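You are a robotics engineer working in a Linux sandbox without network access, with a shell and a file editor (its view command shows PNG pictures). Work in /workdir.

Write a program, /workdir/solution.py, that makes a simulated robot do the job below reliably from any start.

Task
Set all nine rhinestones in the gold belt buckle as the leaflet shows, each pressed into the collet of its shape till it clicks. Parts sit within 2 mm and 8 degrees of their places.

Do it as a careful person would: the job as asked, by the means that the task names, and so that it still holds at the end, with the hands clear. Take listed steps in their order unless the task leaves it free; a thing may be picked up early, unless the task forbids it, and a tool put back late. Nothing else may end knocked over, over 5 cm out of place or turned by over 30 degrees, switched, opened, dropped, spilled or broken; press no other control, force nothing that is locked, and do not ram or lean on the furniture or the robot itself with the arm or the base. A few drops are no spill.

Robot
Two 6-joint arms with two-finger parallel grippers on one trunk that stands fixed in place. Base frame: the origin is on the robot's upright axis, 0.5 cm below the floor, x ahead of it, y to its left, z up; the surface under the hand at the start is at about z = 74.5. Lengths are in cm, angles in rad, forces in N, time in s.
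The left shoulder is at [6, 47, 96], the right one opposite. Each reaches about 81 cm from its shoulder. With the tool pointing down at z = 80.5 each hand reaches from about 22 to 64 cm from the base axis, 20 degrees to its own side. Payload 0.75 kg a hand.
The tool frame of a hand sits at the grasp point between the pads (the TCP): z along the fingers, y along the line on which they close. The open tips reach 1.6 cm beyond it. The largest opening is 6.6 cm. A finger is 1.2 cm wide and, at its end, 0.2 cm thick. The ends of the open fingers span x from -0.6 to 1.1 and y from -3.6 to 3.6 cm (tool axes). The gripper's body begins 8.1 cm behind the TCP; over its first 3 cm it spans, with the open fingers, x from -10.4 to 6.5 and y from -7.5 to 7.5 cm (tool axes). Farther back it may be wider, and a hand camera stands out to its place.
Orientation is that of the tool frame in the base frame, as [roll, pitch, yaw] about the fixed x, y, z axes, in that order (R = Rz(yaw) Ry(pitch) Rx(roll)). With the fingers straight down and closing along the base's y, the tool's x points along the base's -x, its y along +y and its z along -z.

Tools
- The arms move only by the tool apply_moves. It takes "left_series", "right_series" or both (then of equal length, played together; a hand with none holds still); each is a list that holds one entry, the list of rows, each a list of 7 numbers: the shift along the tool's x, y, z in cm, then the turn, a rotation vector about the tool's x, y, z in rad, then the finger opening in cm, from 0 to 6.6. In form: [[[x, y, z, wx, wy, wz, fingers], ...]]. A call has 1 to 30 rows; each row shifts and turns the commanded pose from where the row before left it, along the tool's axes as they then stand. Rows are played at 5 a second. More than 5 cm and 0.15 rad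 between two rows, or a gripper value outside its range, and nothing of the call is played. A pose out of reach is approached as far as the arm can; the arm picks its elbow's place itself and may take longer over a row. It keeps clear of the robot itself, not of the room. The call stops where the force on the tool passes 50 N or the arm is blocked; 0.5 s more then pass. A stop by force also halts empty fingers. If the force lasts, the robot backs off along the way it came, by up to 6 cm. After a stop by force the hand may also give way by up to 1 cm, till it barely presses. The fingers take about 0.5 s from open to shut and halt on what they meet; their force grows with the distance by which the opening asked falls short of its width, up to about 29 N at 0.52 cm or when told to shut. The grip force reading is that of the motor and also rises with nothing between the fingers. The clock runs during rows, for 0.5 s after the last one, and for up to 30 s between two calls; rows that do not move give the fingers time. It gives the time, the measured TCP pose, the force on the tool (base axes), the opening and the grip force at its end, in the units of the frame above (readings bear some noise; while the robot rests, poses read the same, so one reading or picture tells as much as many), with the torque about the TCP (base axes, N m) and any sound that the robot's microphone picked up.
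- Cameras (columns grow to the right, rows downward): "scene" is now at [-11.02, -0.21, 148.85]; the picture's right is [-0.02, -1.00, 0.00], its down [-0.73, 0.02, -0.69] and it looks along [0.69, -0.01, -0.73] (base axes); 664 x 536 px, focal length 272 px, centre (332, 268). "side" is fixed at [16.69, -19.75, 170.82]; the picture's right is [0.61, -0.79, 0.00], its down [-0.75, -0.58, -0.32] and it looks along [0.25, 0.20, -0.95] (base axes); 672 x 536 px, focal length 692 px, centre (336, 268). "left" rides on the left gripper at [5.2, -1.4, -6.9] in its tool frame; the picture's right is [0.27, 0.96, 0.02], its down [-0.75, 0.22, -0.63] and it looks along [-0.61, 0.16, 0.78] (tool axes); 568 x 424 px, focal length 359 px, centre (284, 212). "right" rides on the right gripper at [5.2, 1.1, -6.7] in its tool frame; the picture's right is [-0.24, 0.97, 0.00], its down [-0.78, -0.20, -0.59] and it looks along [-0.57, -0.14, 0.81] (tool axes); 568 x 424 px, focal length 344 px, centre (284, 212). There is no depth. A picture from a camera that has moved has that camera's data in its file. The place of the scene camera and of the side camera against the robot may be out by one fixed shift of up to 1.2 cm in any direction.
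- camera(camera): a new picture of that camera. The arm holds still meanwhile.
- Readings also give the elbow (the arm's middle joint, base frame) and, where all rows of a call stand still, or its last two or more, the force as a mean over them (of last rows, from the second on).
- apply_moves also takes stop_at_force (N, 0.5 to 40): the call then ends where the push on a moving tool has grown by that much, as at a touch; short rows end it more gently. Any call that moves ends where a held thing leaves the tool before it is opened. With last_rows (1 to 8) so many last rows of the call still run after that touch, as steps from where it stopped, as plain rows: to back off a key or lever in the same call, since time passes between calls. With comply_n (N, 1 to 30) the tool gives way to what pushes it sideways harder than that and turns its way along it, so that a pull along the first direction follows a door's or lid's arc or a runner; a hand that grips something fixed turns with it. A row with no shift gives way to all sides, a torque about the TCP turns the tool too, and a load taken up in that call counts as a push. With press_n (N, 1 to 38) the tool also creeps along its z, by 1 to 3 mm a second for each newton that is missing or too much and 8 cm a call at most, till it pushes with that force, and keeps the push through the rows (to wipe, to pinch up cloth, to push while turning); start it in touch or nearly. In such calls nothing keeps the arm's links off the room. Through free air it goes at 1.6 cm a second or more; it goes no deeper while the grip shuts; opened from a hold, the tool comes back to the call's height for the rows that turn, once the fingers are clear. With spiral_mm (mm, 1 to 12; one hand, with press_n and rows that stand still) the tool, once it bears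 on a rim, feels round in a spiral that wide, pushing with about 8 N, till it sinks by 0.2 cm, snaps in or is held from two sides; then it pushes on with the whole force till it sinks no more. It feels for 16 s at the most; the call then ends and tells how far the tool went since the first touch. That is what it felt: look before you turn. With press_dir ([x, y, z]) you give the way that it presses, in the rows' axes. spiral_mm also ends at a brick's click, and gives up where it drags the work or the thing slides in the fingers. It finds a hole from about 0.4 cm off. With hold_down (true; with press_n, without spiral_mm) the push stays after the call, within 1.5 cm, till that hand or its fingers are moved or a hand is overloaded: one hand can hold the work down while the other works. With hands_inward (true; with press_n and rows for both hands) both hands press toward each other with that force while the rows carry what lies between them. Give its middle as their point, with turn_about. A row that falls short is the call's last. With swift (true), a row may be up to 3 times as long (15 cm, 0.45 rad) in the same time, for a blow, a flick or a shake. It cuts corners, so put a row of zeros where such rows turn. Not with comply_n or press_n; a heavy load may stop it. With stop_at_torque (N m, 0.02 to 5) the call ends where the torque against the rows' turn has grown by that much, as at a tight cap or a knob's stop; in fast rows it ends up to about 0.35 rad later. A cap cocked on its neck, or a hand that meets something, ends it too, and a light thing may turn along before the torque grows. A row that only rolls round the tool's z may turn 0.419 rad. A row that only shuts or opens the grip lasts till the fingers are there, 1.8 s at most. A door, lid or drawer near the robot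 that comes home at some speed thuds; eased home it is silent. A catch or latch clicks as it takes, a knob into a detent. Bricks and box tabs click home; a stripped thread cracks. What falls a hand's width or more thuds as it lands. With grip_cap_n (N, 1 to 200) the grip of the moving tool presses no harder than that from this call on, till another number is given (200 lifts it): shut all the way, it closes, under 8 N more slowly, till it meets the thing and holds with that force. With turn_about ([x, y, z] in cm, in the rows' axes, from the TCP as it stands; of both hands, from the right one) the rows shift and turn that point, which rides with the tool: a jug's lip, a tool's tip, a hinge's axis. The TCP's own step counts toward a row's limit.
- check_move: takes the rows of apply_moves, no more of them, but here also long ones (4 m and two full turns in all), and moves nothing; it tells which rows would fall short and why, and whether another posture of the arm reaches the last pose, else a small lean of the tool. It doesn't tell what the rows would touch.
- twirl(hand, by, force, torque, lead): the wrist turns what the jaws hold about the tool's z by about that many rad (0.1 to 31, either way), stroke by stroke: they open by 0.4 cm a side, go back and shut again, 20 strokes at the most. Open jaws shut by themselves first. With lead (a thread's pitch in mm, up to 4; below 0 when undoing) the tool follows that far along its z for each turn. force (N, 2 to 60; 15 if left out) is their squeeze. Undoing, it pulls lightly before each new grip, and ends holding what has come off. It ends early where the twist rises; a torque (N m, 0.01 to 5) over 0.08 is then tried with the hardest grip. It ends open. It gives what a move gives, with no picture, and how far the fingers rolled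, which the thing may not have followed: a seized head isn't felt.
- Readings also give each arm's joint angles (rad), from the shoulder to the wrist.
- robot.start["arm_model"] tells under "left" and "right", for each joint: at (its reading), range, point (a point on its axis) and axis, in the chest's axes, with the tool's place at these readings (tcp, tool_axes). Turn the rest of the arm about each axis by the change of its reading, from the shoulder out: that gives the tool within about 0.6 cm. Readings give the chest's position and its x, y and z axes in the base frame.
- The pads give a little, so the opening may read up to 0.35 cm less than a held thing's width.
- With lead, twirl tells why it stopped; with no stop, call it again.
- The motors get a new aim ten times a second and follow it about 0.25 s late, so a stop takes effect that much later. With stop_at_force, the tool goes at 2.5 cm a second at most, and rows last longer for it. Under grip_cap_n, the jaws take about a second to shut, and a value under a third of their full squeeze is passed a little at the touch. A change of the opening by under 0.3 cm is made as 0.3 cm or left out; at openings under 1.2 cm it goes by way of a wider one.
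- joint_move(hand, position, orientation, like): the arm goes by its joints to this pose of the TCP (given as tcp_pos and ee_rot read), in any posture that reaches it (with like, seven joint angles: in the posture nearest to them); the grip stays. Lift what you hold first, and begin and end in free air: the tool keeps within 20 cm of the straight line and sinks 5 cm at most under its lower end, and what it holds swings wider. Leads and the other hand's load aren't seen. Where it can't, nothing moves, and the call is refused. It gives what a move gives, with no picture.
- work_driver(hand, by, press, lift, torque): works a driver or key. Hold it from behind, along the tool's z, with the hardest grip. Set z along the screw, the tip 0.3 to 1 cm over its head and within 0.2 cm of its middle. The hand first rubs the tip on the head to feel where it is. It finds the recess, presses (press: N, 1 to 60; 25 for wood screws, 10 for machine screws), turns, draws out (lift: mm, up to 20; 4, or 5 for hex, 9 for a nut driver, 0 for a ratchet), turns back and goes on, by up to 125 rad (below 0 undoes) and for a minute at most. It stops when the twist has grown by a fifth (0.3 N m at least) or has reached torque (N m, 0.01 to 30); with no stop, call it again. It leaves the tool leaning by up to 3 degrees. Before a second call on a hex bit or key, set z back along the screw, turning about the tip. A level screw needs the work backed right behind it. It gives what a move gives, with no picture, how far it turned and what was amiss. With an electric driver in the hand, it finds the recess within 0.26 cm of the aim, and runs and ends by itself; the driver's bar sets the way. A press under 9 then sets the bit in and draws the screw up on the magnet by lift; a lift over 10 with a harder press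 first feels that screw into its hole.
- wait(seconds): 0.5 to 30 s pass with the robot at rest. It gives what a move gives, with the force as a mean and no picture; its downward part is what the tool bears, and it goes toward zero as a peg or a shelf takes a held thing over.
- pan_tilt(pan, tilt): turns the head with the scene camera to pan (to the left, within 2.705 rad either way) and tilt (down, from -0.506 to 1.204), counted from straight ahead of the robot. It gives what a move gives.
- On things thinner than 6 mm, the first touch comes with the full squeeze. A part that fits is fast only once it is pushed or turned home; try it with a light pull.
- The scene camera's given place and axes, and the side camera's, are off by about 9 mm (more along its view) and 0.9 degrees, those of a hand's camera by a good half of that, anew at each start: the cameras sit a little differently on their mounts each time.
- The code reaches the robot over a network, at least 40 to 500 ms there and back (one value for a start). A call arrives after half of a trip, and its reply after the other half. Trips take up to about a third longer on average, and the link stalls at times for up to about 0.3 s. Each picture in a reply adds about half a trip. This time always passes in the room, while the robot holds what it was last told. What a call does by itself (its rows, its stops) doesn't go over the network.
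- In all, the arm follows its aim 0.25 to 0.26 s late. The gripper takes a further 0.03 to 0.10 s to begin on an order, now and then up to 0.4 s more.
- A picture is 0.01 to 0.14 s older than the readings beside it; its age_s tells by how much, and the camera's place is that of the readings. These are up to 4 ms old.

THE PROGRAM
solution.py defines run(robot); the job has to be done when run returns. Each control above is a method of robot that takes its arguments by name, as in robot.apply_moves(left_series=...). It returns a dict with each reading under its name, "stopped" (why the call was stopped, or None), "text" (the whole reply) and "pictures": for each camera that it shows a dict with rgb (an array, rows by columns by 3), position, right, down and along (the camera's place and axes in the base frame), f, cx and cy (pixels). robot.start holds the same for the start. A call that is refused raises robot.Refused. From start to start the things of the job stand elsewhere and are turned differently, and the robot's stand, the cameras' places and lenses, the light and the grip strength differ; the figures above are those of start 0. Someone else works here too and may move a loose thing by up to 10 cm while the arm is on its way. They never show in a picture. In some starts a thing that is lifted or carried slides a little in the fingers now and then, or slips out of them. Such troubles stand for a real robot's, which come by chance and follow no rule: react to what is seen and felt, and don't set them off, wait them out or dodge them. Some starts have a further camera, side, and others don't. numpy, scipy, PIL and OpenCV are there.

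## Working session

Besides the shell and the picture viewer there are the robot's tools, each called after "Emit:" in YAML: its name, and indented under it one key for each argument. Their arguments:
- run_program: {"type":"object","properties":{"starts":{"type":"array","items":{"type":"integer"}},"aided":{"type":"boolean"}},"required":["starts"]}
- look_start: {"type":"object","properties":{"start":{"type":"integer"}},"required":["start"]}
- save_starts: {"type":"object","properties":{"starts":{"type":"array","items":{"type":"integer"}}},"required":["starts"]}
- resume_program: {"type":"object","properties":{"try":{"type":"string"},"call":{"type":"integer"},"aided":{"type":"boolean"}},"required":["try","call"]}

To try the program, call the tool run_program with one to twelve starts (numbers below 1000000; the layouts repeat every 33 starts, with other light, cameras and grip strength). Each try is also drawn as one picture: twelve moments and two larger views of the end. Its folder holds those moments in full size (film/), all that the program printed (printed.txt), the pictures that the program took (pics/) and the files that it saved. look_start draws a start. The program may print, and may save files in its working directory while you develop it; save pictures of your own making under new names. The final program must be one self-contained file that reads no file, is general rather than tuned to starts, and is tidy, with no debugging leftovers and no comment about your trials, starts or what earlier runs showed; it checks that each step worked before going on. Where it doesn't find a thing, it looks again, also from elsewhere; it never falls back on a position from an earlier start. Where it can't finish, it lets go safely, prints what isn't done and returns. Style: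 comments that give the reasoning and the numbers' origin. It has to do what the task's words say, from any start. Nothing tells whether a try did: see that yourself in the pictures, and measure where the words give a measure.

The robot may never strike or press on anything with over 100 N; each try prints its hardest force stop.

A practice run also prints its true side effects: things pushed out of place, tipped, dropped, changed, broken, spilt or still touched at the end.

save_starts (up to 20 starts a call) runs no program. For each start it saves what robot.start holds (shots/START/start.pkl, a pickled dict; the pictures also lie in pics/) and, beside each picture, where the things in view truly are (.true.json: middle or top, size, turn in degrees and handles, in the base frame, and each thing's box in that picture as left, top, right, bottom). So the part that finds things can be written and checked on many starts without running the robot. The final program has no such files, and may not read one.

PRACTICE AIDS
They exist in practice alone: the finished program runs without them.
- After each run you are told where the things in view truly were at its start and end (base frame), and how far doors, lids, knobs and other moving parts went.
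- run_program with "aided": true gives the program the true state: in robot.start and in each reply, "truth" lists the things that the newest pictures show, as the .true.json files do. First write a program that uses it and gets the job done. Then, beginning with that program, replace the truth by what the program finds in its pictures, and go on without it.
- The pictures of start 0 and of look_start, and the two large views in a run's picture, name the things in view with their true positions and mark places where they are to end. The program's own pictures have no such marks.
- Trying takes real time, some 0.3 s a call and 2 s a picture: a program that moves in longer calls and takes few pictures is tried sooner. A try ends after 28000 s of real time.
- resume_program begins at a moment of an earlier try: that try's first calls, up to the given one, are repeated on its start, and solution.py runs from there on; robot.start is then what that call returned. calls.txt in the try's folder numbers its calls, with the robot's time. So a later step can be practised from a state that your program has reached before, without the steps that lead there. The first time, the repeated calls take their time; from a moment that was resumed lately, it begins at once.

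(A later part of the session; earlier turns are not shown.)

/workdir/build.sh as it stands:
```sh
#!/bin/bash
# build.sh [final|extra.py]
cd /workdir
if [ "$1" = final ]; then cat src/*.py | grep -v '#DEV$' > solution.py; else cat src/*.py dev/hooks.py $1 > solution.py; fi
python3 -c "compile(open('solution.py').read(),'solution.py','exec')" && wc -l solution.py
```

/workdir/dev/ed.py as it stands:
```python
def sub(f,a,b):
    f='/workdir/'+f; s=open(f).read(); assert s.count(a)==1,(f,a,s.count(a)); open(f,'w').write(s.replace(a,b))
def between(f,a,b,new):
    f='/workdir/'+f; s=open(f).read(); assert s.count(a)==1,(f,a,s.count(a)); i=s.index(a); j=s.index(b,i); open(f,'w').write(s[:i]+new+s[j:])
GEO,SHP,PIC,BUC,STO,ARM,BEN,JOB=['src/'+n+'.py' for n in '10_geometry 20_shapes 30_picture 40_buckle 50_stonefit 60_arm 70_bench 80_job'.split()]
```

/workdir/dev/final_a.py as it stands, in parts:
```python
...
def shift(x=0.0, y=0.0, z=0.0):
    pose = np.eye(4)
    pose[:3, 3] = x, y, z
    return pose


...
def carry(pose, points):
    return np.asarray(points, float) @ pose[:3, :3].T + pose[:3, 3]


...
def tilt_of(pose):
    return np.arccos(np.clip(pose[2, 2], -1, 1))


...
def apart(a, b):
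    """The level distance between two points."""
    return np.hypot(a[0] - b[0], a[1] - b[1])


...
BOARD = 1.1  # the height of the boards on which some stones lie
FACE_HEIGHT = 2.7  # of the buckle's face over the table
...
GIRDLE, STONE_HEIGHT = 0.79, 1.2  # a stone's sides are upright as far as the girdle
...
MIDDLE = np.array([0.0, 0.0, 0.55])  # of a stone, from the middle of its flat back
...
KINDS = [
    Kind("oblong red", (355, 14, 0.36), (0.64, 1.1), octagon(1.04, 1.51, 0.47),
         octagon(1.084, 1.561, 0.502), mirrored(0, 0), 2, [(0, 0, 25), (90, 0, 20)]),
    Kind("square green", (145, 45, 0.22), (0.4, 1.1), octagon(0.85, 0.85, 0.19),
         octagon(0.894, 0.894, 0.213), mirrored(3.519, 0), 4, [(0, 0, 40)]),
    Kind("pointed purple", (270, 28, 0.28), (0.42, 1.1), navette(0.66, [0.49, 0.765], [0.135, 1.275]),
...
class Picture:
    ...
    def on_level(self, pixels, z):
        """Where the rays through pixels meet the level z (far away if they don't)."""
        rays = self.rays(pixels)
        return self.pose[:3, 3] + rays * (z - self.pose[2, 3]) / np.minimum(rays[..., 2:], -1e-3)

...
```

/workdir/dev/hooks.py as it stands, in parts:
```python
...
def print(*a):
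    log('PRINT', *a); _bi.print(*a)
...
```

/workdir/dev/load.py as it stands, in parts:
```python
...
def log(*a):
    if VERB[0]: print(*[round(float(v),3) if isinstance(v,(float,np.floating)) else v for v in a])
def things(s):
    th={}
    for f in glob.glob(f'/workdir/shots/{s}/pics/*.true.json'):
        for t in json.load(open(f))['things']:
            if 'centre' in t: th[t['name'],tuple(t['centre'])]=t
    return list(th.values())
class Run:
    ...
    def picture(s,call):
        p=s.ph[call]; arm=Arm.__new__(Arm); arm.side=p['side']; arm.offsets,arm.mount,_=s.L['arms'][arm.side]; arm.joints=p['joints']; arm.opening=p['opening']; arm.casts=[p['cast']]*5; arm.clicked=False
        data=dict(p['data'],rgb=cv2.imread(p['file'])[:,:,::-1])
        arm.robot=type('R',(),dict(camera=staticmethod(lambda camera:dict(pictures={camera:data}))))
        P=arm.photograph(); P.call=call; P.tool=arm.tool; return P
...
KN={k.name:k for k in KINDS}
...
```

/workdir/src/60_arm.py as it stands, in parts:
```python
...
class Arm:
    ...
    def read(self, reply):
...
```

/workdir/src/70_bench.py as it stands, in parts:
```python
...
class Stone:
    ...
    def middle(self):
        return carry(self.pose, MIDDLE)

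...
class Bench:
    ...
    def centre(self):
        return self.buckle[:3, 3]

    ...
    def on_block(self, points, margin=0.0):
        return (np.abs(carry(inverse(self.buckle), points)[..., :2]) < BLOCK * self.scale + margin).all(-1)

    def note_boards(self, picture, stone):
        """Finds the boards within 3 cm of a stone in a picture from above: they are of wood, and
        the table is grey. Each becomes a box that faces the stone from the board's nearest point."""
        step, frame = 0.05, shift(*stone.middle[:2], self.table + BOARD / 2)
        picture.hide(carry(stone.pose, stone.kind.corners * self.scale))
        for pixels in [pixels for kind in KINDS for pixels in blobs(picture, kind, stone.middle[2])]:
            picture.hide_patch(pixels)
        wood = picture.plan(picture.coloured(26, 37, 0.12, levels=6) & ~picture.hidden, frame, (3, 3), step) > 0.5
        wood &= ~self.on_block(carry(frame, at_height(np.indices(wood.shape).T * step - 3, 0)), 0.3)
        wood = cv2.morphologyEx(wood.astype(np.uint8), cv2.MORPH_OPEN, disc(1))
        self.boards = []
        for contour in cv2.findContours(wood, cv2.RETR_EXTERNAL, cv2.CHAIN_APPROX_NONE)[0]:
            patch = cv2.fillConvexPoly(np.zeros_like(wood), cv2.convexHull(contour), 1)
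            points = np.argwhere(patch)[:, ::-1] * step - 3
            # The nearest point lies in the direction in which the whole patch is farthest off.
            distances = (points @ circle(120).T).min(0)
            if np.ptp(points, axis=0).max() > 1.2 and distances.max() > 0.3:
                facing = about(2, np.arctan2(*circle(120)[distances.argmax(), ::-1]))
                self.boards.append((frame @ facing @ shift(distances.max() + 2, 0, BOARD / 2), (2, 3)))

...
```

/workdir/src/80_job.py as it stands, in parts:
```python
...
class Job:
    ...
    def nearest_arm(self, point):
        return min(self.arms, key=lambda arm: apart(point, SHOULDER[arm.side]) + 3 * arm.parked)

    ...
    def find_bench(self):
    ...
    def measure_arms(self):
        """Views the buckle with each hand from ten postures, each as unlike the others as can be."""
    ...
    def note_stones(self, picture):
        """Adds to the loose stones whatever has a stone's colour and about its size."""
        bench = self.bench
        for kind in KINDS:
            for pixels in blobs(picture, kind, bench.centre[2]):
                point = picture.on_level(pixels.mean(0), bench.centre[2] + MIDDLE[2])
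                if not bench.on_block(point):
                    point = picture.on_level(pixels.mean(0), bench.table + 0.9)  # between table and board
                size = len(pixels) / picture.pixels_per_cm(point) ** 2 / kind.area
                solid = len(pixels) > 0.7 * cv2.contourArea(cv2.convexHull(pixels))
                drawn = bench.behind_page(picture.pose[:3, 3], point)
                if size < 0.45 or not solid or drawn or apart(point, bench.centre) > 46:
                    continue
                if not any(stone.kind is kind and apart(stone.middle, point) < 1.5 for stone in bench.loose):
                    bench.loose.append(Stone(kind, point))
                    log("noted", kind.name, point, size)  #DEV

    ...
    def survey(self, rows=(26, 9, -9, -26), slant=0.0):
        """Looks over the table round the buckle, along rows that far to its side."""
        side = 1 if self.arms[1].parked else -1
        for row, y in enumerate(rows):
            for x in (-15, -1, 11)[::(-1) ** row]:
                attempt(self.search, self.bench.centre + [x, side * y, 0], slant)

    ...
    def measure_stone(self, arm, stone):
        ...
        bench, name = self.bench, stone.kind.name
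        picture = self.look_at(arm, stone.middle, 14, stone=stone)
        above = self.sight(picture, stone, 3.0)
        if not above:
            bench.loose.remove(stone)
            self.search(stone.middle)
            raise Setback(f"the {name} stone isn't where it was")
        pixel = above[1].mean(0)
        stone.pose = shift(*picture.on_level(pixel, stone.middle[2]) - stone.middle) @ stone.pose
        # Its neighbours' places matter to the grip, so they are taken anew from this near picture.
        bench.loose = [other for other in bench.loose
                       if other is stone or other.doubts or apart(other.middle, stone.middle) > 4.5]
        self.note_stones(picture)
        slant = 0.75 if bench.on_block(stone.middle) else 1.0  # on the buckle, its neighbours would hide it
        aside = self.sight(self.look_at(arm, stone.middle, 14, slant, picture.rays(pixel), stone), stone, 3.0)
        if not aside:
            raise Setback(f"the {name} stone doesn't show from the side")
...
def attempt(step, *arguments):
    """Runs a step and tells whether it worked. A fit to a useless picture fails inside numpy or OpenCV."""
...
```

View /workdir/dev/m1.png

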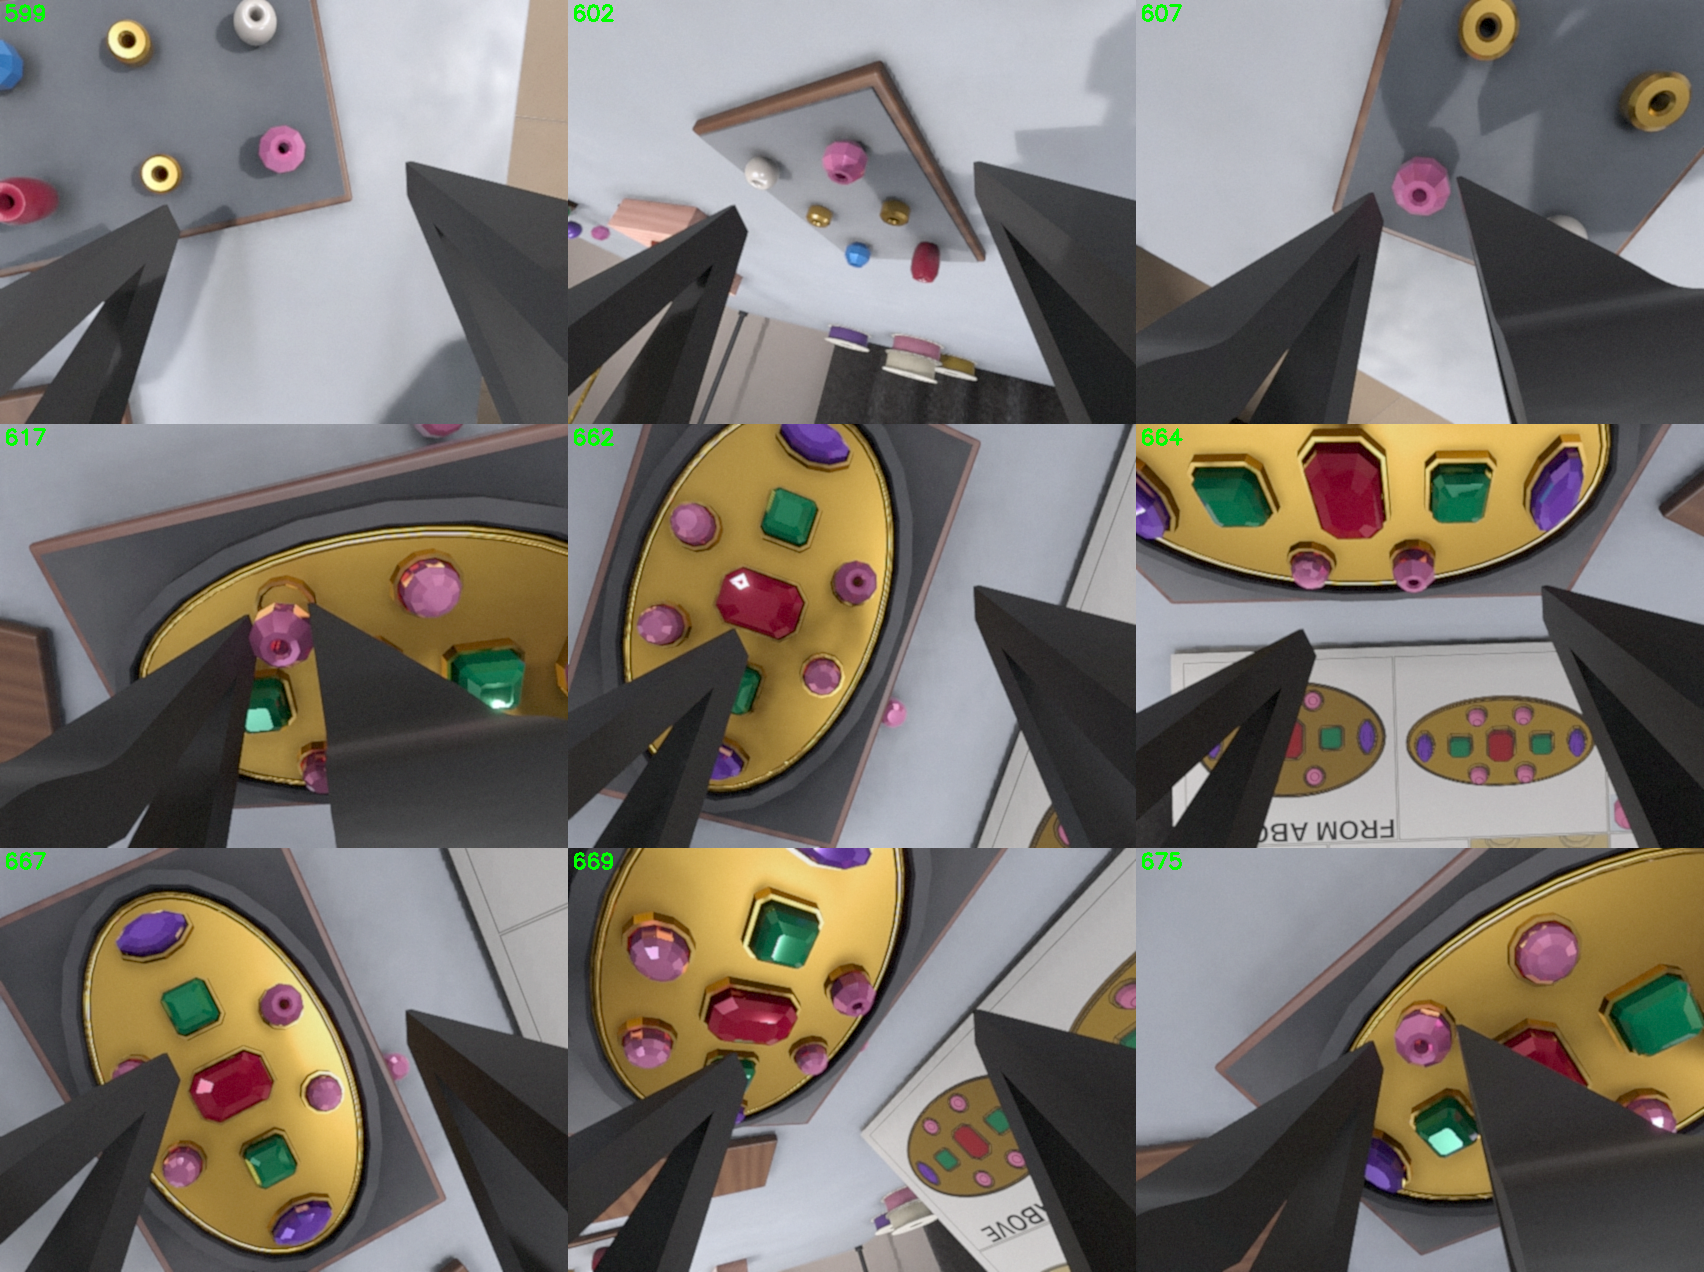

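View /workdir/dev/m2.png

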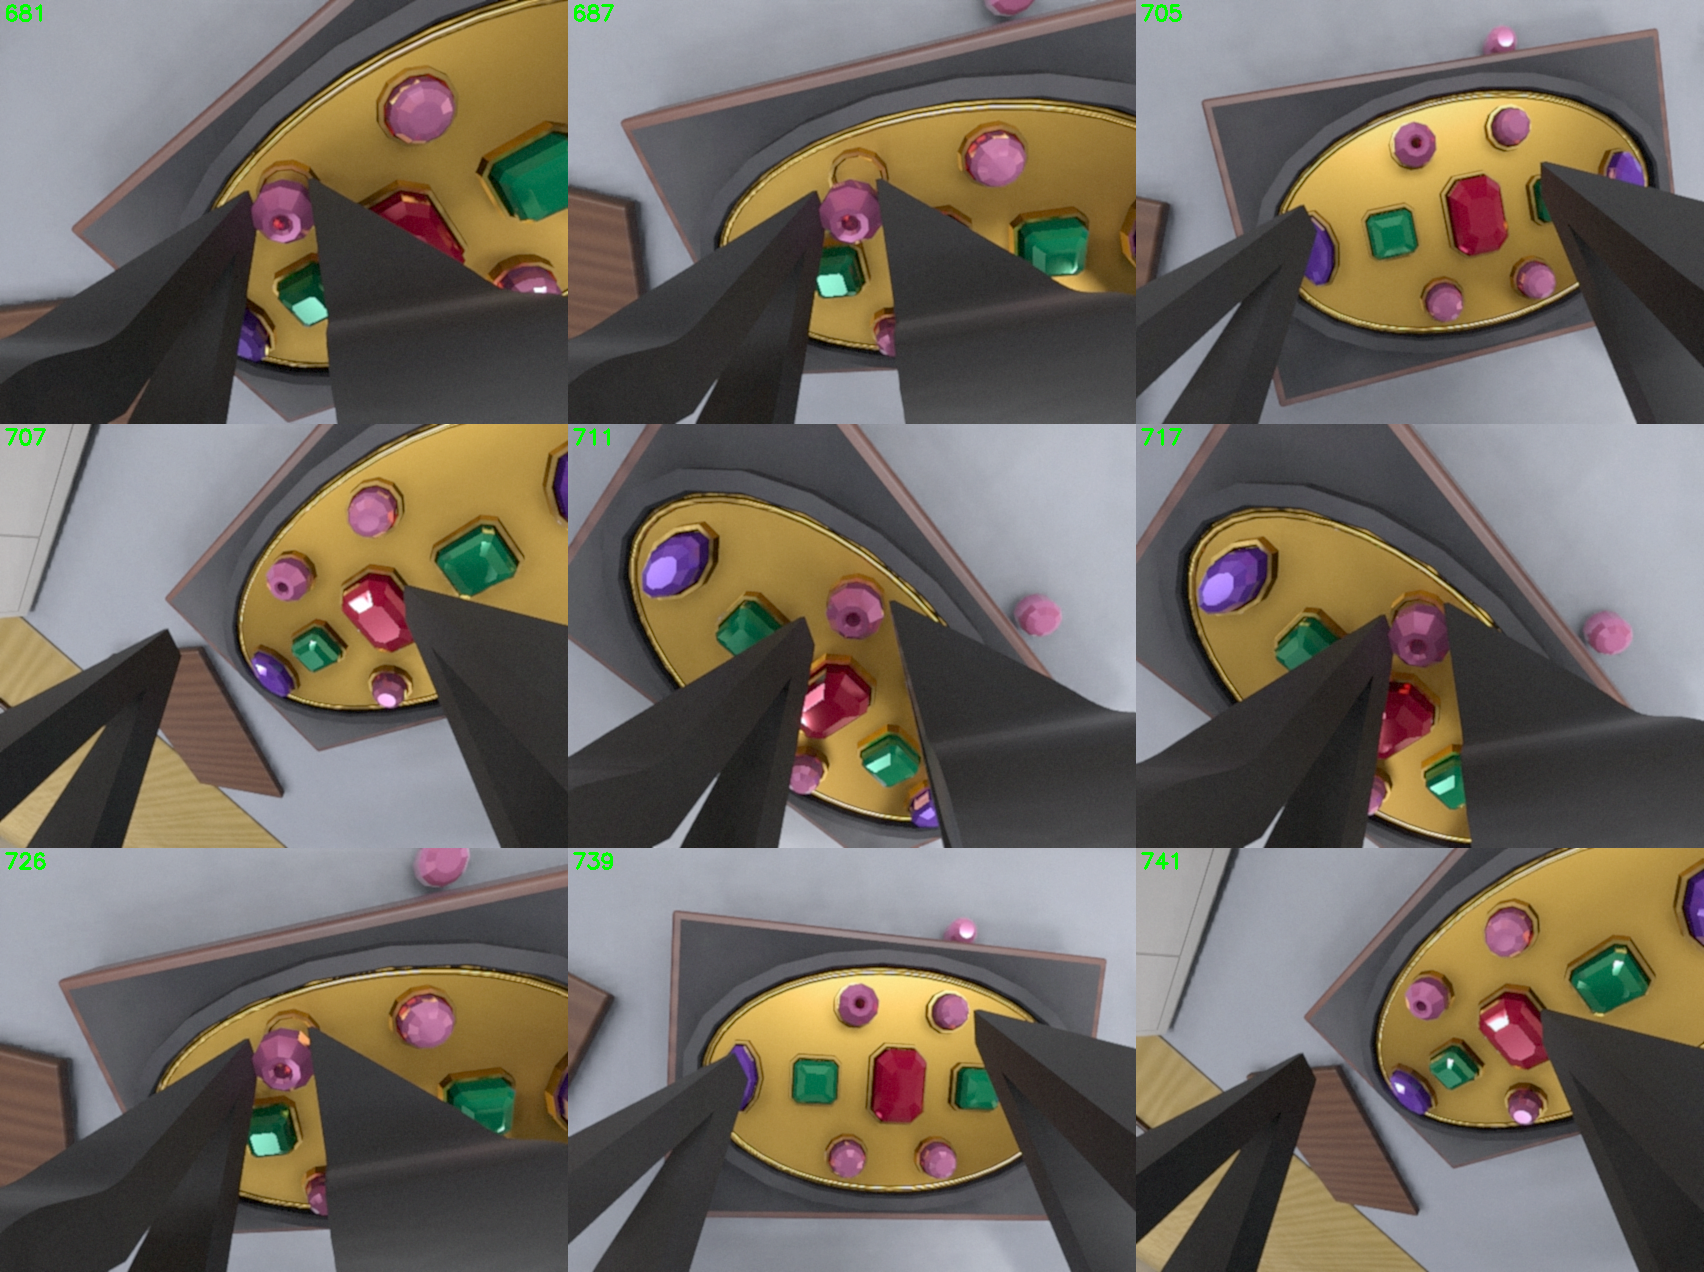

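```bash
cd /workdir && ls shots | tr '\n' ' ' && cat > dev/t30.py <<'E'
exec(open('dev/load.py').read())
for s in sorted(map(int,os.listdir('shots'))):
    th=things(s); b=[t for t in th if 'buckle' in t['name'] and 'leaflet' not in t['name'] and 'block' not in t['name']]
    if not b: print(s,'no buckle',len(th)); continue
    c=np.array(b[0]['centre'])
    st=sorted([(round(apart(t['centre'],c),1),round(t['centre'][1]-c[1],1),t['name'].split()[1]) for t in th if 'rhinestone' in t['name'] and apart(t['centre'],c)<45])
    ot=sorted([(round(apart(t['centre'],c),1),round(t['centre'][1]-c[1],1),t['name']) for t in th if ('rhinestone' not in t['name'] or apart(t['centre'],c)>=45) and max(t.get('size',[9]))<4])
    print(s,len(st),'far',[tuple(map(str,x)) for x in st[-1:]],'ymin',min(x[1] for x in st),'| others',[' '.join(map(str,x)) for x in ot[:3]])
E
python3 dev/t30.py
```

```text
0 1 10 11 12 13 14 15 16 17 18 19 2 3 4 5 6 7 8 9 0 no buckle 0
1 9 far [('32.5', '-30.1', 'green')] ymin -30.1 | others []
2 9 far [('23.3', '21.2', 'red')] ymin -21.7 | others ['33.7 -33.6 red barrel bead', '35.7 -35.0 gold spacer bead', '38.2 -36.5 faceted pink bead']
3 9 far [('28.8', '-28.3', 'pink')] ymin -28.3 | others ['41.3 -40.8 faceted pink bead', '45.7 -44.6 round cream bead', '48.1 -47.7 gold spacer bead']
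4 9 far [('31.4', '-31.0', 'pink')] ymin -31.0 | others ['34.2 -33.7 red barrel bead', '38.5 -37.4 gold spacer bead', '43.0 -41.1 faceted pink bead']
5 9 far [('32.3', '-31.7', 'pink')] ymin -31.7 | others ['38.7 -38.4 red barrel bead', '41.0 -41.0 faceted blue bead', '42.9 -42.3 gold spacer bead']
6 9 far [('26.2', '26.0', 'green')] ymin -15.4 | others ['35.4 -35.3 red barrel bead', '39.7 -39.3 gold spacer bead', '43.9 -43.2 faceted pink bead']
7 9 far [('30.9', '-29.2', 'pink')] ymin -29.2 | others ['38.8 -38.8 red barrel bead', '42.0 -41.9 gold spacer bead', '43.0 -42.8 faceted blue bead']
8 9 far [('26.9', '24.6', 'pink')] ymin -16.2 | others ['37.5 -37.5 red barrel bead', '41.3 -41.1 gold spacer bead']
9 9 far [('25.1', '25.1', 'purple')] ymin -23.8 | others ['34.6 -33.9 red barrel bead', '37.2 -37.1 gold spacer bead']
10 9 far [('25.9', '25.8', 'red')] ymin -17.4 | others []
11 9 far [('20.9', '-18.9', 'pink')] ymin -19.7 | others ['41.5 -41.5 faceted pink bead', '46.3 -46.3 round cream bead']
12 9 far [('30.3', '-24.7', 'pink')] ymin -24.7 | others ['32.5 -31.4 faceted pink bead', '35.6 -35.2 gold spacer bead', '36.8 -34.7 round cream bead']
13 9 far [('31.8', '-22.7', 'purple')] ymin -22.7 | others []
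14 9 far [('33.4', '-33.4', 'green')] ymin -33.4 | others ['40.1 -40.1 red barrel bead', '41.2 -41.0 gold spacer bead', '42.8 -42.0 faceted pink bead']
15 9 far [('32.4', '26.2', 'pink')] ymin -17.0 | others ['37.7 -37.7 faceted pink bead', '41.3 -41.2 gold spacer bead', '41.7 -41.5 round cream bead']
16 no buckle 16
17 9 far [('30.8', '-27.2', 'green')] ymin -27.2 | others ['36.6 -36.4 red barrel bead', '37.7 -37.7 gold spacer bead', '39.4 -38.9 faceted pink bead']
18 9 far [('28.8', '25.8', 'pink')] ymin -27.6 | others []
19 9 far [('31.9', '-31.8', 'pink')] ymin -31.8 | others ['40.4 -40.4 red barrel bead', '43.5 -43.1 gold spacer bead', '46.8 -45.7 faceted pink bead']
```

```bash
cd /workdir && grep -hE "PRINT" runs/02[3-6]_*/log.txt | sed 's/^\[[0-9]*\] //' | cut -c1-90 | sort | uniq -c | sort -rn; grep -E "==|PRINT|CLICK|noted" runs/026_start33/log.txt | cut -c1-120 | head -70
```

```text
     42 PRINT Setback: the buckle doesn't show in its block
     41 PRINT TEST seated
     35 PRINT   stopped True pops 0
     10 PRINT TEST retake
     10 PRINT Setback: the square green stone sticks in its collet
     10 PRINT Setback: the round pink stone sticks in its collet
      8 PRINT Setback: the oblong red stone sticks in its collet
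      7 PRINT Setback: the pointed purple stone sticks in its collet
      6 PRINT Setback: there is no view of the place
      6 PRINT Setback: the round pink stone isn't where it was
      5 PRINT Setback: the buckle isn't where it was
      5 PRINT Not done: 4 of the round pink stones
      4 PRINT Setback: the round pink stone didn't click
      3 PRINT Not done: 1 of the pointed purple stones
      3 PRINT   went on False pops 0
      2 PRINT Not done: 2 of the pointed purple stones
      2 PRINT Left out a view: there is no view of the place
      2 PRINT   went on False pops 1
      1 PRINT TEST jam [0.42 0.04 0.  ]
      1 PRINT TEST jam [0.35 0.23 0.  ]
      1 PRINT TEST jam [-0.4  -0.14  0.  ]
      1 PRINT TEST jam [-0.4   0.11  0.  ]
      1 PRINT TEST jam [-0.38 -0.18  0.  ]
      1 PRINT TEST jam [-0.2  -0.37  0.  ]
      1 PRINT TEST jam [-0.14  0.4   0.  ]
      1 PRINT TEST jam [-0.12 -0.4   0.  ]
      1 PRINT Setback: the square green stone didn't click
      1 PRINT Setback: the round pink stone doesn't show from the side
      1 PRINT Setback: the pointed purple stone isn't where it was
      1 PRINT Setback: the pointed purple stone didn't click
      1 PRINT Setback: the oblong red stone isn't where it was
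      1 PRINT Setback: the left hand met something on its way down
      1 PRINT Setback: the left arm stopped: stopped in row 3 (left hand): the force on the tool p
      1 PRINT   stopped False pops 0
[63] noted oblong red [ 44.946 -48.959  75.354] 0.554
[63] noted pointed purple [ 30.028 -32.38   75.354] 1.146
[63] noted round pink [ 33.117 -27.539  75.354] 1.255
[63] noted round pink [ 35.462 -18.207  75.354] 1.491
[65] noted square green [ 60.011 -24.936  75.354] 1.161
[67] noted round pink [ 56.7   -17.22   75.354] 0.453
[69] noted round pink [40.968 -9.929 75.354] 1.037
[71] noted oblong red [36.326 -8.523 75.354] 1.155
[71] noted square green [40.047 -3.246 75.354] 1.312
[75] noted pointed purple [32.092  7.535 75.354] 1.211
[87] == advance oblong red [36.326 -8.523 75.354] t 233.8
[117] == advance oblong red [ 49.199 -13.025  77.97 ] t 305.7
[119] noted round pink [ 42.524 -10.028  77.805] 0.821
[137] CLICK oblong red (0, 0)
[140] == advance square green [40.047 -3.246 75.354] t 348.6
[163] == advance square green [49.119 -9.278 77.996] t 394.1
[183] CLICK square green (-3.519, 0)
[184] == advance square green [ 60.011 -24.936  75.354] t 438.1
[209] == advance square green [ 49.266 -16.615  78.006] t 496.4
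[211] noted round pink [ 55.638 -16.16   77.805] 0.504
[227] CLICK square green (3.519, 0)
[230] == advance pointed purple [32.092  7.535 75.354] t 534.6
[267] == advance pointed purple [49.019 -6.12  77.964] t 629.2
[269] noted round pink [ 55.627 -14.416  77.805] 0.574
[288] CLICK pointed purple (-6.5625, 0)
[289] == advance pointed purple [ 30.028 -32.38   75.354] t 673.1
[314] == advance pointed purple [ 49.401 -19.902  78.007] t 734.7
[328] CLICK pointed purple (6.5625, 0)
[331] == advance round pink [ 55.627 -14.416  77.805] t 763.9
[354] == advance round pink [ 42.524 -10.028  77.805] t 822.5
[382] == advance round pink [ 45.736 -11.041  77.987] t 881.1
[404] CLICK round pink (-1.997, -3.233)
[405] == advance round pink [ 36.241 -11.371  75.042] t 924.3
[440] == advance round pink [ 45.792 -15.168  78.059] t 999.4
[457] CLICK round pink (1.997, -3.233)
[458] == advance round pink [ 35.462 -18.207  75.354] t 1035.1
[484] == advance round pink [ 52.513 -15.135  78.015] t 1090.0
[498] CLICK round pink (1.997, 3.233)
[499] == advance round pink [ 33.117 -27.539  75.354] t 1117.8
[531] == advance round pink [ 52.553 -10.884  77.987] t 1191.8
[552] CLICK round pink (-1.997, 3.233)
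```

```bash
cd /workdir && cat > dev/t31.py <<'E'
exec(open('dev/load.py').read())
rows=[]
for d in sorted(glob.glob('runs/0[12][0-9]_*')):
    if int(d[5:8])<15 or not os.path.exists(d+'/log.pkl'): continue
    L=pickle.load(open(d+'/log.pkl','rb'))
    if not L['bench']: continue
    B=Bench(L['bench'][0],np.eye(4)); B.scale=L['bench'][1]
    for f in L['fits']:
        if f['tag']!='measure': continue
        k=KN[f['kind']]; m=carry(f['pose'],MIDDLE); low=carry(f['pose'],k.corners*B.scale)[:,2].min()-B.table
        rows.append((d[5:],f['sights'][0][0],k.name,bool(B.on_block(m)),low,f['misfit'],apart(m,B.centre),min(len(o) for _,o in f['sights']),np.degrees(tilt_of(f['pose']))))
off=[r for r in rows if not r[3]]
print(len(rows),len(off))
h=np.array([r[4] for r in off]); print(np.histogram(h,np.arange(-.6,2.1,.1)))
for k in KN:
    m=np.array([r[5] for r in off if r[2]==k]); print(k,len(m),np.percentile(m,[50,90,97,99,100]))
for r in off:
    if r[5]>0.75 or not(-.25<r[4]<.25 or .8<r[4]<1.4) or r[7]<35: print([round(float(x),2) if isinstance(x,(float,np.floating)) else x for x in r])
print('on block',np.sort([r[4] for r in rows if r[3]]).round(2))
E
python3 dev/t31.py; cat src/60_arm.py
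```

```text
1001 900
(array([  0,   0,   0,   0,   8, 140, 456, 170,  16,   4,   1,   0,   0,   0,   7,  25,  50,  13,   2,   2,   3,   1,   0,   0,   0,   0]), array([-0.6, -0.5, -0.4, -0.3, -0.2, -0.1, -0. ,  0.1,  0.2,  0.3,  0.4,  0.5,  0.6,  0.7,  0.8,  0.9,  1. ,  1.1,  1.2,  1.3,  1.4,  1.5,  1.6,  1.7,  1.8,  1.9,  2. ]))
oblong red 90 [0.223 0.399 0.453 0.493 0.521]
square green 178 [0.268 0.395 0.504 0.556 0.766]
pointed purple 330 [0.224 0.326 0.454 0.572 0.956]
round pink 302 [0.212 0.347 0.59  1.852 2.676]
['016_start16', 601, 'round pink', False, 1.45, 0.37, 12.78, 58, 0.0]
['016_start7', 357, 'square green', False, 0.28, 0.42, 12.96, 65, 0.0]
['016_start7', 1031, 'round pink', False, 0.31, 0.58, 11.59, 62, 0.0]
['016_start7', 1075, 'round pink', False, 0.31, 0.31, 11.8, 70, 0.0]
['016_start8', 218, 'square green', False, 0.29, 0.37, 23.2, 57, 0.0]
['017_start5', 284, 'square green', False, 0.08, 0.77, 20.2, 62, 0.0]
['018_start11', 456, 'round pink', False, 1.31, 1.9, 41.96, 58, 0.0]
['018_start11', 471, 'round pink', False, 1.45, 1.79, 41.92, 51, 0.0]
['018_start11', 572, 'round pink', False, 1.51, 1.79, 41.78, 53, 0.0]
['018_start11', 649, 'round pink', False, 1.41, 1.85, 41.79, 60, 0.0]
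['018_start11', 745, 'round pink', False, 1.24, 1.7, 41.74, 49, 0.0]
['018_start7', 275, 'pointed purple', False, 0.07, 0.96, 36.45, 70, 151.47]
['020_start1', 188, 'square green', False, 0.25, 0.25, 32.54, 72, 0.0]
['020_start17', 384, 'round pink', False, 5.81, 2.68, 10.23, 14, 0.0]
['020_start17', 423, 'round pink', False, 2.94, 2.45, 6.88, 13, 0.0]
['020_start41', 449, 'pointed purple', False, 0.27, 0.21, 18.65, 66, 0.0]
['021_start37', 684, 'pointed purple', False, 0.44, 0.74, 15.43, 67, 0.0]
['021_start37', 1451, 'pointed purple', False, 0.32, 0.6, 15.33, 65, 13.67]
['021_start37', 2445, 'round pink', False, 0.38, 0.25, 12.45, 52, 88.78]
['022_start1', 259, 'square green', False, 0.26, 0.25, 32.58, 72, 0.0]
on block [-0.05 -0.01  0.02  0.02  0.02  1.18  2.32  2.36  2.42  2.42  2.43  2.44  2.47  2.49  2.5   2.51  2.51  2.51  2.52  2.52  2.52  2.55  2.56  2.57  2.57  2.58  2.58  2.59  2.6   2.6   2.62  2.62  2.62
  2.63  2.63  2.63  2.63  2.64  2.64  2.65  2.71  2.72  2.73  2.75  2.76  2.77  2.79  2.8   2.81  2.82  2.83  2.84  2.84  2.85  2.86  2.86  2.87  2.88  2.88  2.88  2.89  2.89  2.9   2.9   2.9   2.93
  2.93  2.94  2.96  2.97  2.98  2.98  3.    3.02  3.03  3.04  3.04  3.09  3.09  3.11  3.13  3.14  3.17  3.19  3.2   3.21  3.22  3.24  3.25  3.27  3.27  3.29  3.37  3.51  3.57  4.03  4.25  4.71  4.97
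  5.35  6.31]
# ---------------------------------------------------------------------------
# An arm. Its joints are soft and have friction, so each order is the wanted
# angle plus what the joint will trail by (from orders against readings).
# ---------------------------------------------------------------------------

FRICTION = np.array([0.005, 0.014, 0.007, 0.006, 0.006, 0.005])
STIFFNESS = np.array([100.0, 220.0, 170.0, 60.0, 80.0, 30.0])  # N m per rad
JOINT_ENDS = np.array([[-3.04, -1.8, 0.33, -3.04, 0.1, -3.04], [3.04, 1.218, 3.1, 3.04, 2.19, 3.04]])
OPEN = 6.6
HOVER = 3.5  # the height from which a hand comes down to its work
MOUNT_SPREAD = [0.4] * 3 + [0.01] * 3  # the stated errors of a hand camera's place
JOINT_SPREAD = [0.02] * 3 + [0.05] * 3  # of a joint's zero: the tool is 2 to 6 degrees off in all


class Setback(Exception):
    """A step didn't work out; the job looks again and goes on from what it sees."""


def leeway(q):
    """How far the joints are from the ends of their use: the elbow stays bent, and the
    wrist away from straight. The shoulder's end is what limits the reach on the table."""
    if q is None:
        return -1.0
    return min(1.21 - q[1], q[2] - 0.5, 2.3 - abs(q[3]), q[4] - 0.25, 2.1 - q[4], 2.97 - abs(q[5]))


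class Arm:
    def __init__(self, robot, side):
        self.robot, self.side = robot, side
        self.clicked = False  # a stone's click was heard since this was last cleared
        self.pops = []  # where the fingers were when a stone was heard to come loose
        self.offsets = np.zeros(6)  # true joint angles minus read ones
        self.read(robot.start)
        self.aim = forward(side, self.joints)  # the pose last ordered
        self.grip = OPEN  # the opening last ordered
        self.trim = np.array([0, 0.005, -0.007, 0, 0, 0])  # what descents need besides; it is learnt as they go
        self.casts = []
        self.given_mount = inverse(self.aim) @ Picture(robot.camera(camera=side)["pictures"][side], 1).pose
        self.mount = self.given_mount
        self.parked = False

    def read(self, reply):
        pose = shift(*reply[self.side + "_tcp_pos"])
        pose[:3, :3] = Rotation.from_euler("xyz", reply[self.side + "_ee_rot"]).as_matrix()
        self.joints = joints_for(self.side, pose)
        self.opening = reply[self.side + "_opening"]
        self.force = np.array(reply.get(self.side + "_mean force", reply[self.side + "_contact_force"]))
        self.reply = reply
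        self.listen(reply)
        dev_read(self, reply)  #DEV

    def listen(self, reply):
        self.clicked |= "snap" in str(reply.get("heard"))
        if "pop" in str(reply.get("heard")):
            self.pops.append(carry(self.tool, TIP))

    def tool_at(self, q):
        return forward(self.side, q + self.offsets)

    @property
    def tool(self):
        return self.tool_at(self.joints)

    def solve(self, tool):
        """The joint readings at which the tool truly has that pose; None if too far."""
        q = joints_for(self.side, tool)
        return None if q is None else q - self.offsets

    def sag(self, q):
        """The part of the arm's weight that its motors don't make up for."""
        wrist = carry(forward(self.side, q), [0, 0, -HAND])
        return np.array([0, -0.027 * apart(wrist, SHOULDER[self.side]) / 55, -0.006, 0, -0.002, 0])

    def rows_to(self, goal):
        """Rows from the last order to goal. The robot rounds them, so the same
        rounding is made here, and what it leaves over goes into the next row."""
        way = as_vector(inverse(self.aim) @ goal)
        rows = []
        for left in range(1 + int(max(np.linalg.norm(way[:3]) / 4.9, np.linalg.norm(way[3:]) / 0.145)), 0, -1):
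            step = as_vector(inverse(self.aim) @ goal) / left
            step = np.r_[step[:3].round(2), step[3:].round(3)]
            self.aim = self.aim @ as_pose(step)
            rows.append([*step.tolist(), round(float(self.grip), 2)])
        return rows

    def send(self, rows, **options):
        """Plays rows; tells why they were stopped, if they were."""
        for first in range(0, len(rows), 30):
            try:
                self.read(self.robot.apply_moves(**{self.side + "_series": [rows[first:first + 30]]}, **options))
            except self.robot.Refused as refusal:
                return str(refusal)
            if self.reply["stopped"]:
                return self.reply["stopped"]
        return None

    def order(self, angles):
        """Orders joint angles, one set a row, and lets the arm come to rest."""
        poses = [forward(self.side, np.clip(q + self.sag(q), *JOINT_ENDS)) for q in [*angles, angles[-1], angles[-1]]]
        stopped = self.send([row for pose in poses for row in self.rows_to(pose)])
        dev_order(self, angles)  #DEV
        if stopped:
            # It isn't known how far the rows got: go up, and order a pose outright.
            self.aim = forward(self.side, self.joints)
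            self.send(self.rows_to(shift(z=7) @ self.aim))
            self.reset_aim()
            raise Setback(f"the {self.side} arm stopped: {stopped}")

    def reset_aim(self):
        """Rows only add to the robot's aim; a joint move sets it, so it is known again."""
        try:
            self.read(self.robot.joint_move(
                hand=self.side, position=self.aim[:3, 3].tolist(), like=self.reply[self.side + "_joint angles"],
                orientation=Rotation.from_matrix(self.aim[:3, :3]).as_euler("xyz").tolist()))
        except self.robot.Refused as refusal:
            print(f"The {self.side} arm goes on from the aim that it has: {refusal}")

    def between(self, a, b):
        """Joint angles from a to b, at 2.5 cm and 0.12 rad a row: gentle on a held stone."""
        way = np.linalg.norm((self.tool_at(a) - self.tool_at(b))[:3, 3])
        return np.linspace(a, b, 2 + int(max(way / 2.5, np.linalg.norm(b - a) / 0.12)))[1:]

    def through(self, corners):
        """Moves through sets of joint angles, pausing at each, as the arm follows 0.25 s late."""
        angles = []
        for a, b in zip([self.joints, *corners], corners):
            if np.abs(b - a).max() > 0.015:
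                leg = self.between(a, b) + FRICTION * np.clip((b - a) / 0.004, -1, 1)
                angles += [*leg, leg[-1]]
        if angles:
            self.order(angles)

        self.grip = opening
        rows = [[0, 0, 0, 0, 0, 0, round(float(opening), 2)]] * 4  # the fingers may start 0.5 s late
        if self.send(rows):
            self.aim = forward(self.side, self.joints)

    @property
    def holding(self):
        return self.grip == 0 and self.opening > 0.7

    def over(self, goal, height):
        """The tool pose with the fingertips straight over their place at goal. The hand
        swings about the tips on the way, 2 degrees a cm, so that every joint slides one
        way all through a descent: then friction holds each back alike every time."""
        tip = carry(goal, TIP)
        frame = shift(*tip) @ about(2, np.arctan2(*(tip - SHOULDER[self.side])[1::-1]))
        return frame @ as_pose(np.array([0, 0, 1, 0.02, -0.025, 0]) * height) @ inverse(frame) @ goal

    def angles_over(self, goal, height):
        q = self.solve(self.over(goal, height))
        if leeway(q) < -0.1:
            raise Setback("the place is out of reach")
        return q

    def drag(self, goal):
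        return FRICTION * np.sign(self.angles_over(goal, 0) - self.angles_over(goal, 1))

    def descend(self, goal, heights):
        """Goes down through heights over goal; first up, if the hand is under the first."""
        line = [self.angles_over(goal, height) + self.trim for height in heights]
        angles = [q + self.drag(goal) for q in line]
        if self.miss(goal)[2] < heights[0] - 0.5:
            angles = [line[0] - self.drag(goal)] * 3 + angles
        self.order(angles)

    def lift(self, goal):
        self.through([self.angles_over(goal, HOVER)])

    def ease_up(self, goal, height):
        """Rises from goal by just that height, however far a load makes the hand trail."""
        level = self.miss(goal)[2] + height
        for ordered in height + np.arange(0.1, 1.6, 0.15):
            self.order([self.angles_over(goal, ordered) - self.drag(goal)])
            if self.miss(goal)[2] > level:
                return

    def miss(self, goal):
        return carry(self.tool, TIP) - carry(goal, TIP)

    def approach(self, goal, aside, above, attempts):
        """Repeats a descent, mending its orders, till it ends that near to goal.
        Tells whether the way was free: in the air, friction reads as 4 N at most."""
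        trim = self.trim
        for attempt in range(attempts):
            self.descend(goal, [1.5, 1.0, 0.5, 0.0])
            miss = self.miss(goal)
            log("  settle", attempt, miss, (self.trim * 1000).round(), self.force[2])  #DEV
            if miss[2] > 0.2 and self.force[2] > 7:
                self.trim = trim
                return False
            if np.hypot(*miss[:2]) < aside * (1 + 0.15 * attempt) and abs(miss[2]) < above:
                break
            # Descents scatter by 0.04 cm, so a small miss is mended only by half.
            gain = 0.9 if np.linalg.norm(miss) > 0.15 else 0.5
            self.trim = np.clip(self.trim + gain * (self.angles_over(goal, 0) - self.joints), -0.025, 0.025)
        return True

    def settle(self, goal, aside, above):
        """Comes to rest at a goal in the air."""
        if not self.approach(goal, aside, above, 6):
            self.lift(goal)
            raise Setback(f"the {self.side} hand met something on its way down")

    def land(self, goal, height, aside):
        """Settles at height over goal and goes on to 0.1 cm under it: a touch of about 1 N.
        A joint that sticks on this last bit throws the fingers aside; then it is done anew."""
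        above = shift(z=height) @ goal
        for allowance in (0.06, 0.08, 0.1):
            self.settle(above, aside, 0.1)
            self.descend(above, np.linspace(0, -height - 0.1, 4)[1:])
            log("  touch", self.miss(goal), self.force[2])  #DEV
            if np.hypot(*self.miss(goal)[:2]) < aside + allowance:
                return

    def put_down(self, level):
        """Lowers the fingers right where they are, till they touch or reach level."""
        self.send(self.rows_to(shift(z=level - carry(self.tool, TIP)[2]) @ self.aim), stop_at_force=8)
        self.aim = forward(self.side, self.joints)

    def torques(self, point, force):
        """The joint torques (N m) with which the hand exerts force at point."""
        local = carry(inverse(self.tool), point)
        moved = np.array([carry(self.tool_at(self.joints + turn), local) for turn in 1e-4 * np.eye(6)])
        return (moved - point) @ force / 1e-4 / 100

    def press(self, goal, corner):
        """Having landed at goal, presses straight down with a corner of the fingers, a little harder at
        a time, till a click is heard or the arm's 50 N stop is near. A lower order alone would push
        sideways as hard as down, so each joint is wound up by its own share of the load."""
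        slack = self.joints + self.drag(goal) / 2 + self.trim
        per_newton = self.torques(carry(self.tool, corner), [0, 0, -1]) / STIFFNESS
        for force in [*range(5, 32, 3), *range(32, 50, 2)]:
            self.order([slack + force * per_newton])
            log("  press", force, self.force, carry(self.tool, corner) - carry(goal, corner))  #DEV
            slid = apart(carry(self.tool, corner), carry(goal, corner)) > 0.5
            if self.clicked or slid or np.linalg.norm(self.force) > 43:
                break
        self.order([slack + share * force * per_newton for share in (0.6, 0.3, 0.0)])

    def photograph(self):
        reply = self.robot.camera(camera=self.side)
        self.listen(reply)
        data = reply["pictures"][self.side]
        self.casts.append(colour_cast(data["rgb"]))
        picture = Picture(data, np.median(self.casts, axis=0).astype(np.float32))
        picture.pose = self.tool @ self.mount
        for sign in (-1, 1):
            picture.hide(carry(self.tool, finger(self.opening, sign)))
        dev_photo(self, picture, data)  #DEV
        return picture


def calibrate(arms, views, buckle):
    """Finds the joints' zeros and the cameras' mounts with which all views agree on one
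    level buckle, and sets them. views: [(arm, joint readings, the pose of a buckle of
    scale 1 in the camera's axes)]. Gives the buckle's pose and scale."""
    spread = np.array((JOINT_SPREAD + MOUNT_SPREAD) * len(arms) + [3, 3, 3, 0.1, 0.03])

    def unpack(x):
        x = x * spread
        parts = {arm: (p[:6], as_pose(p[6:]) @ arm.given_mount) for arm, p in zip(arms, x[:-5].reshape(-1, 12))}
        return parts, buckle @ shift(*x[-5:-2]) @ about(2, x[-2]), 1 + x[-1]

    def misses(x):
        parts, pose, scale = unpack(x)
        return np.array([as_vector(inverse(pose) @ forward(arm.side, joints + parts[arm][0]) @ parts[arm][1]
                                   @ shift(*(scale - 1) * seen[:3, 3]) @ seen) * [1, 1, 1, 10, 10, 10]
                         for arm, joints, seen in views])

    # A view is good to about 0.04 cm and 0.004 rad.
    x = least_squares(lambda x: np.r_[misses(x).ravel() / 0.04, x], np.zeros(len(spread)),
                      loss="soft_l1", f_scale=1.5, ftol=1e-5).x
    parts, pose, scale = unpack(x)
    for arm in arms:
        arm.offsets, arm.mount = parts[arm]
    log("calibrated", len(views), pose[:3, 3], scale, np.linalg.norm(misses(x), axis=1).round(2))  #DEV
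    return pose, scale
```

```bash
cd /workdir && cp -r src dev/src_v5 && cat > /tmp/e1.py <<'E'
exec(open('dev/ed.py').read())
sub(BEN,'''    def note_boards(self, picture, stone):''','''    def place_of(self, picture, pixel):
        """Roughly where the middle of a stone is that shows at pixel: between table and board, or on the
        block if that is in the way. One on the table just behind the block shows past its top as well."""
        point = picture.on_level(pixel, self.table + 0.9)
        return picture.on_level(pixel, self.centre[2] + MIDDLE[2]) if self.on_block(point) else point

    def supports(self, kind, pose):
        """Whether a stone at pose could rest on what is there, be it on another stone. Two views tell its
        height to 0.4 cm; a worse one means that they didn't show the same thing."""
        height = carry(pose, kind.corners * self.scale)[:, 2].min() - self.table
        ground = FACE_HEIGHT * self.scale if self.on_block(carry(pose, MIDDLE), 1.0) else BOARD
        return -0.6 < height < ground + STONE_HEIGHT + 0.4

    def note_boards(self, picture, stone):''')
sub(JOB,'''                point = picture.on_level(pixels.mean(0), bench.centre[2] + MIDDLE[2])
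                if not bench.on_block(point):
                    point = picture.on_level(pixels.mean(0), bench.table + 0.9)  # between table and board
''','''                point = bench.place_of(picture, pixels.mean(0))
''')
sub(JOB,'''shift(*picture.on_level(pixel, stone.middle[2]) - stone.middle) @ stone.pose''','''shift(*bench.place_of(picture, pixel) - stone.middle) @ stone.pose''')
E
python3 /tmp/e1.py
cat > dev/x_beads.py <<'E'
def _work(self):
    self.find_bench(); self.measure_arms()
    self.survey((36, 18, 0, -18, -36))
    b = self.bench
    for stone in sorted([s for s in b.loose if s.kind is KINDS[3] or apart(s.middle, b.centre) > 33], key=lambda s: s.middle[1]):
        for k in range(4 if apart(stone.middle, b.centre) > 31 else 1):
            if stone in b.loose:
                log('== look', stone.kind.name, stone.middle, apart(stone.middle, b.centre))
                attempt(self.measure_stone, self.nearest_arm(stone.middle), stone)
Job.work = _work
E
./build.sh dev/x_beads.py
```

```text
1811 solution.py
```

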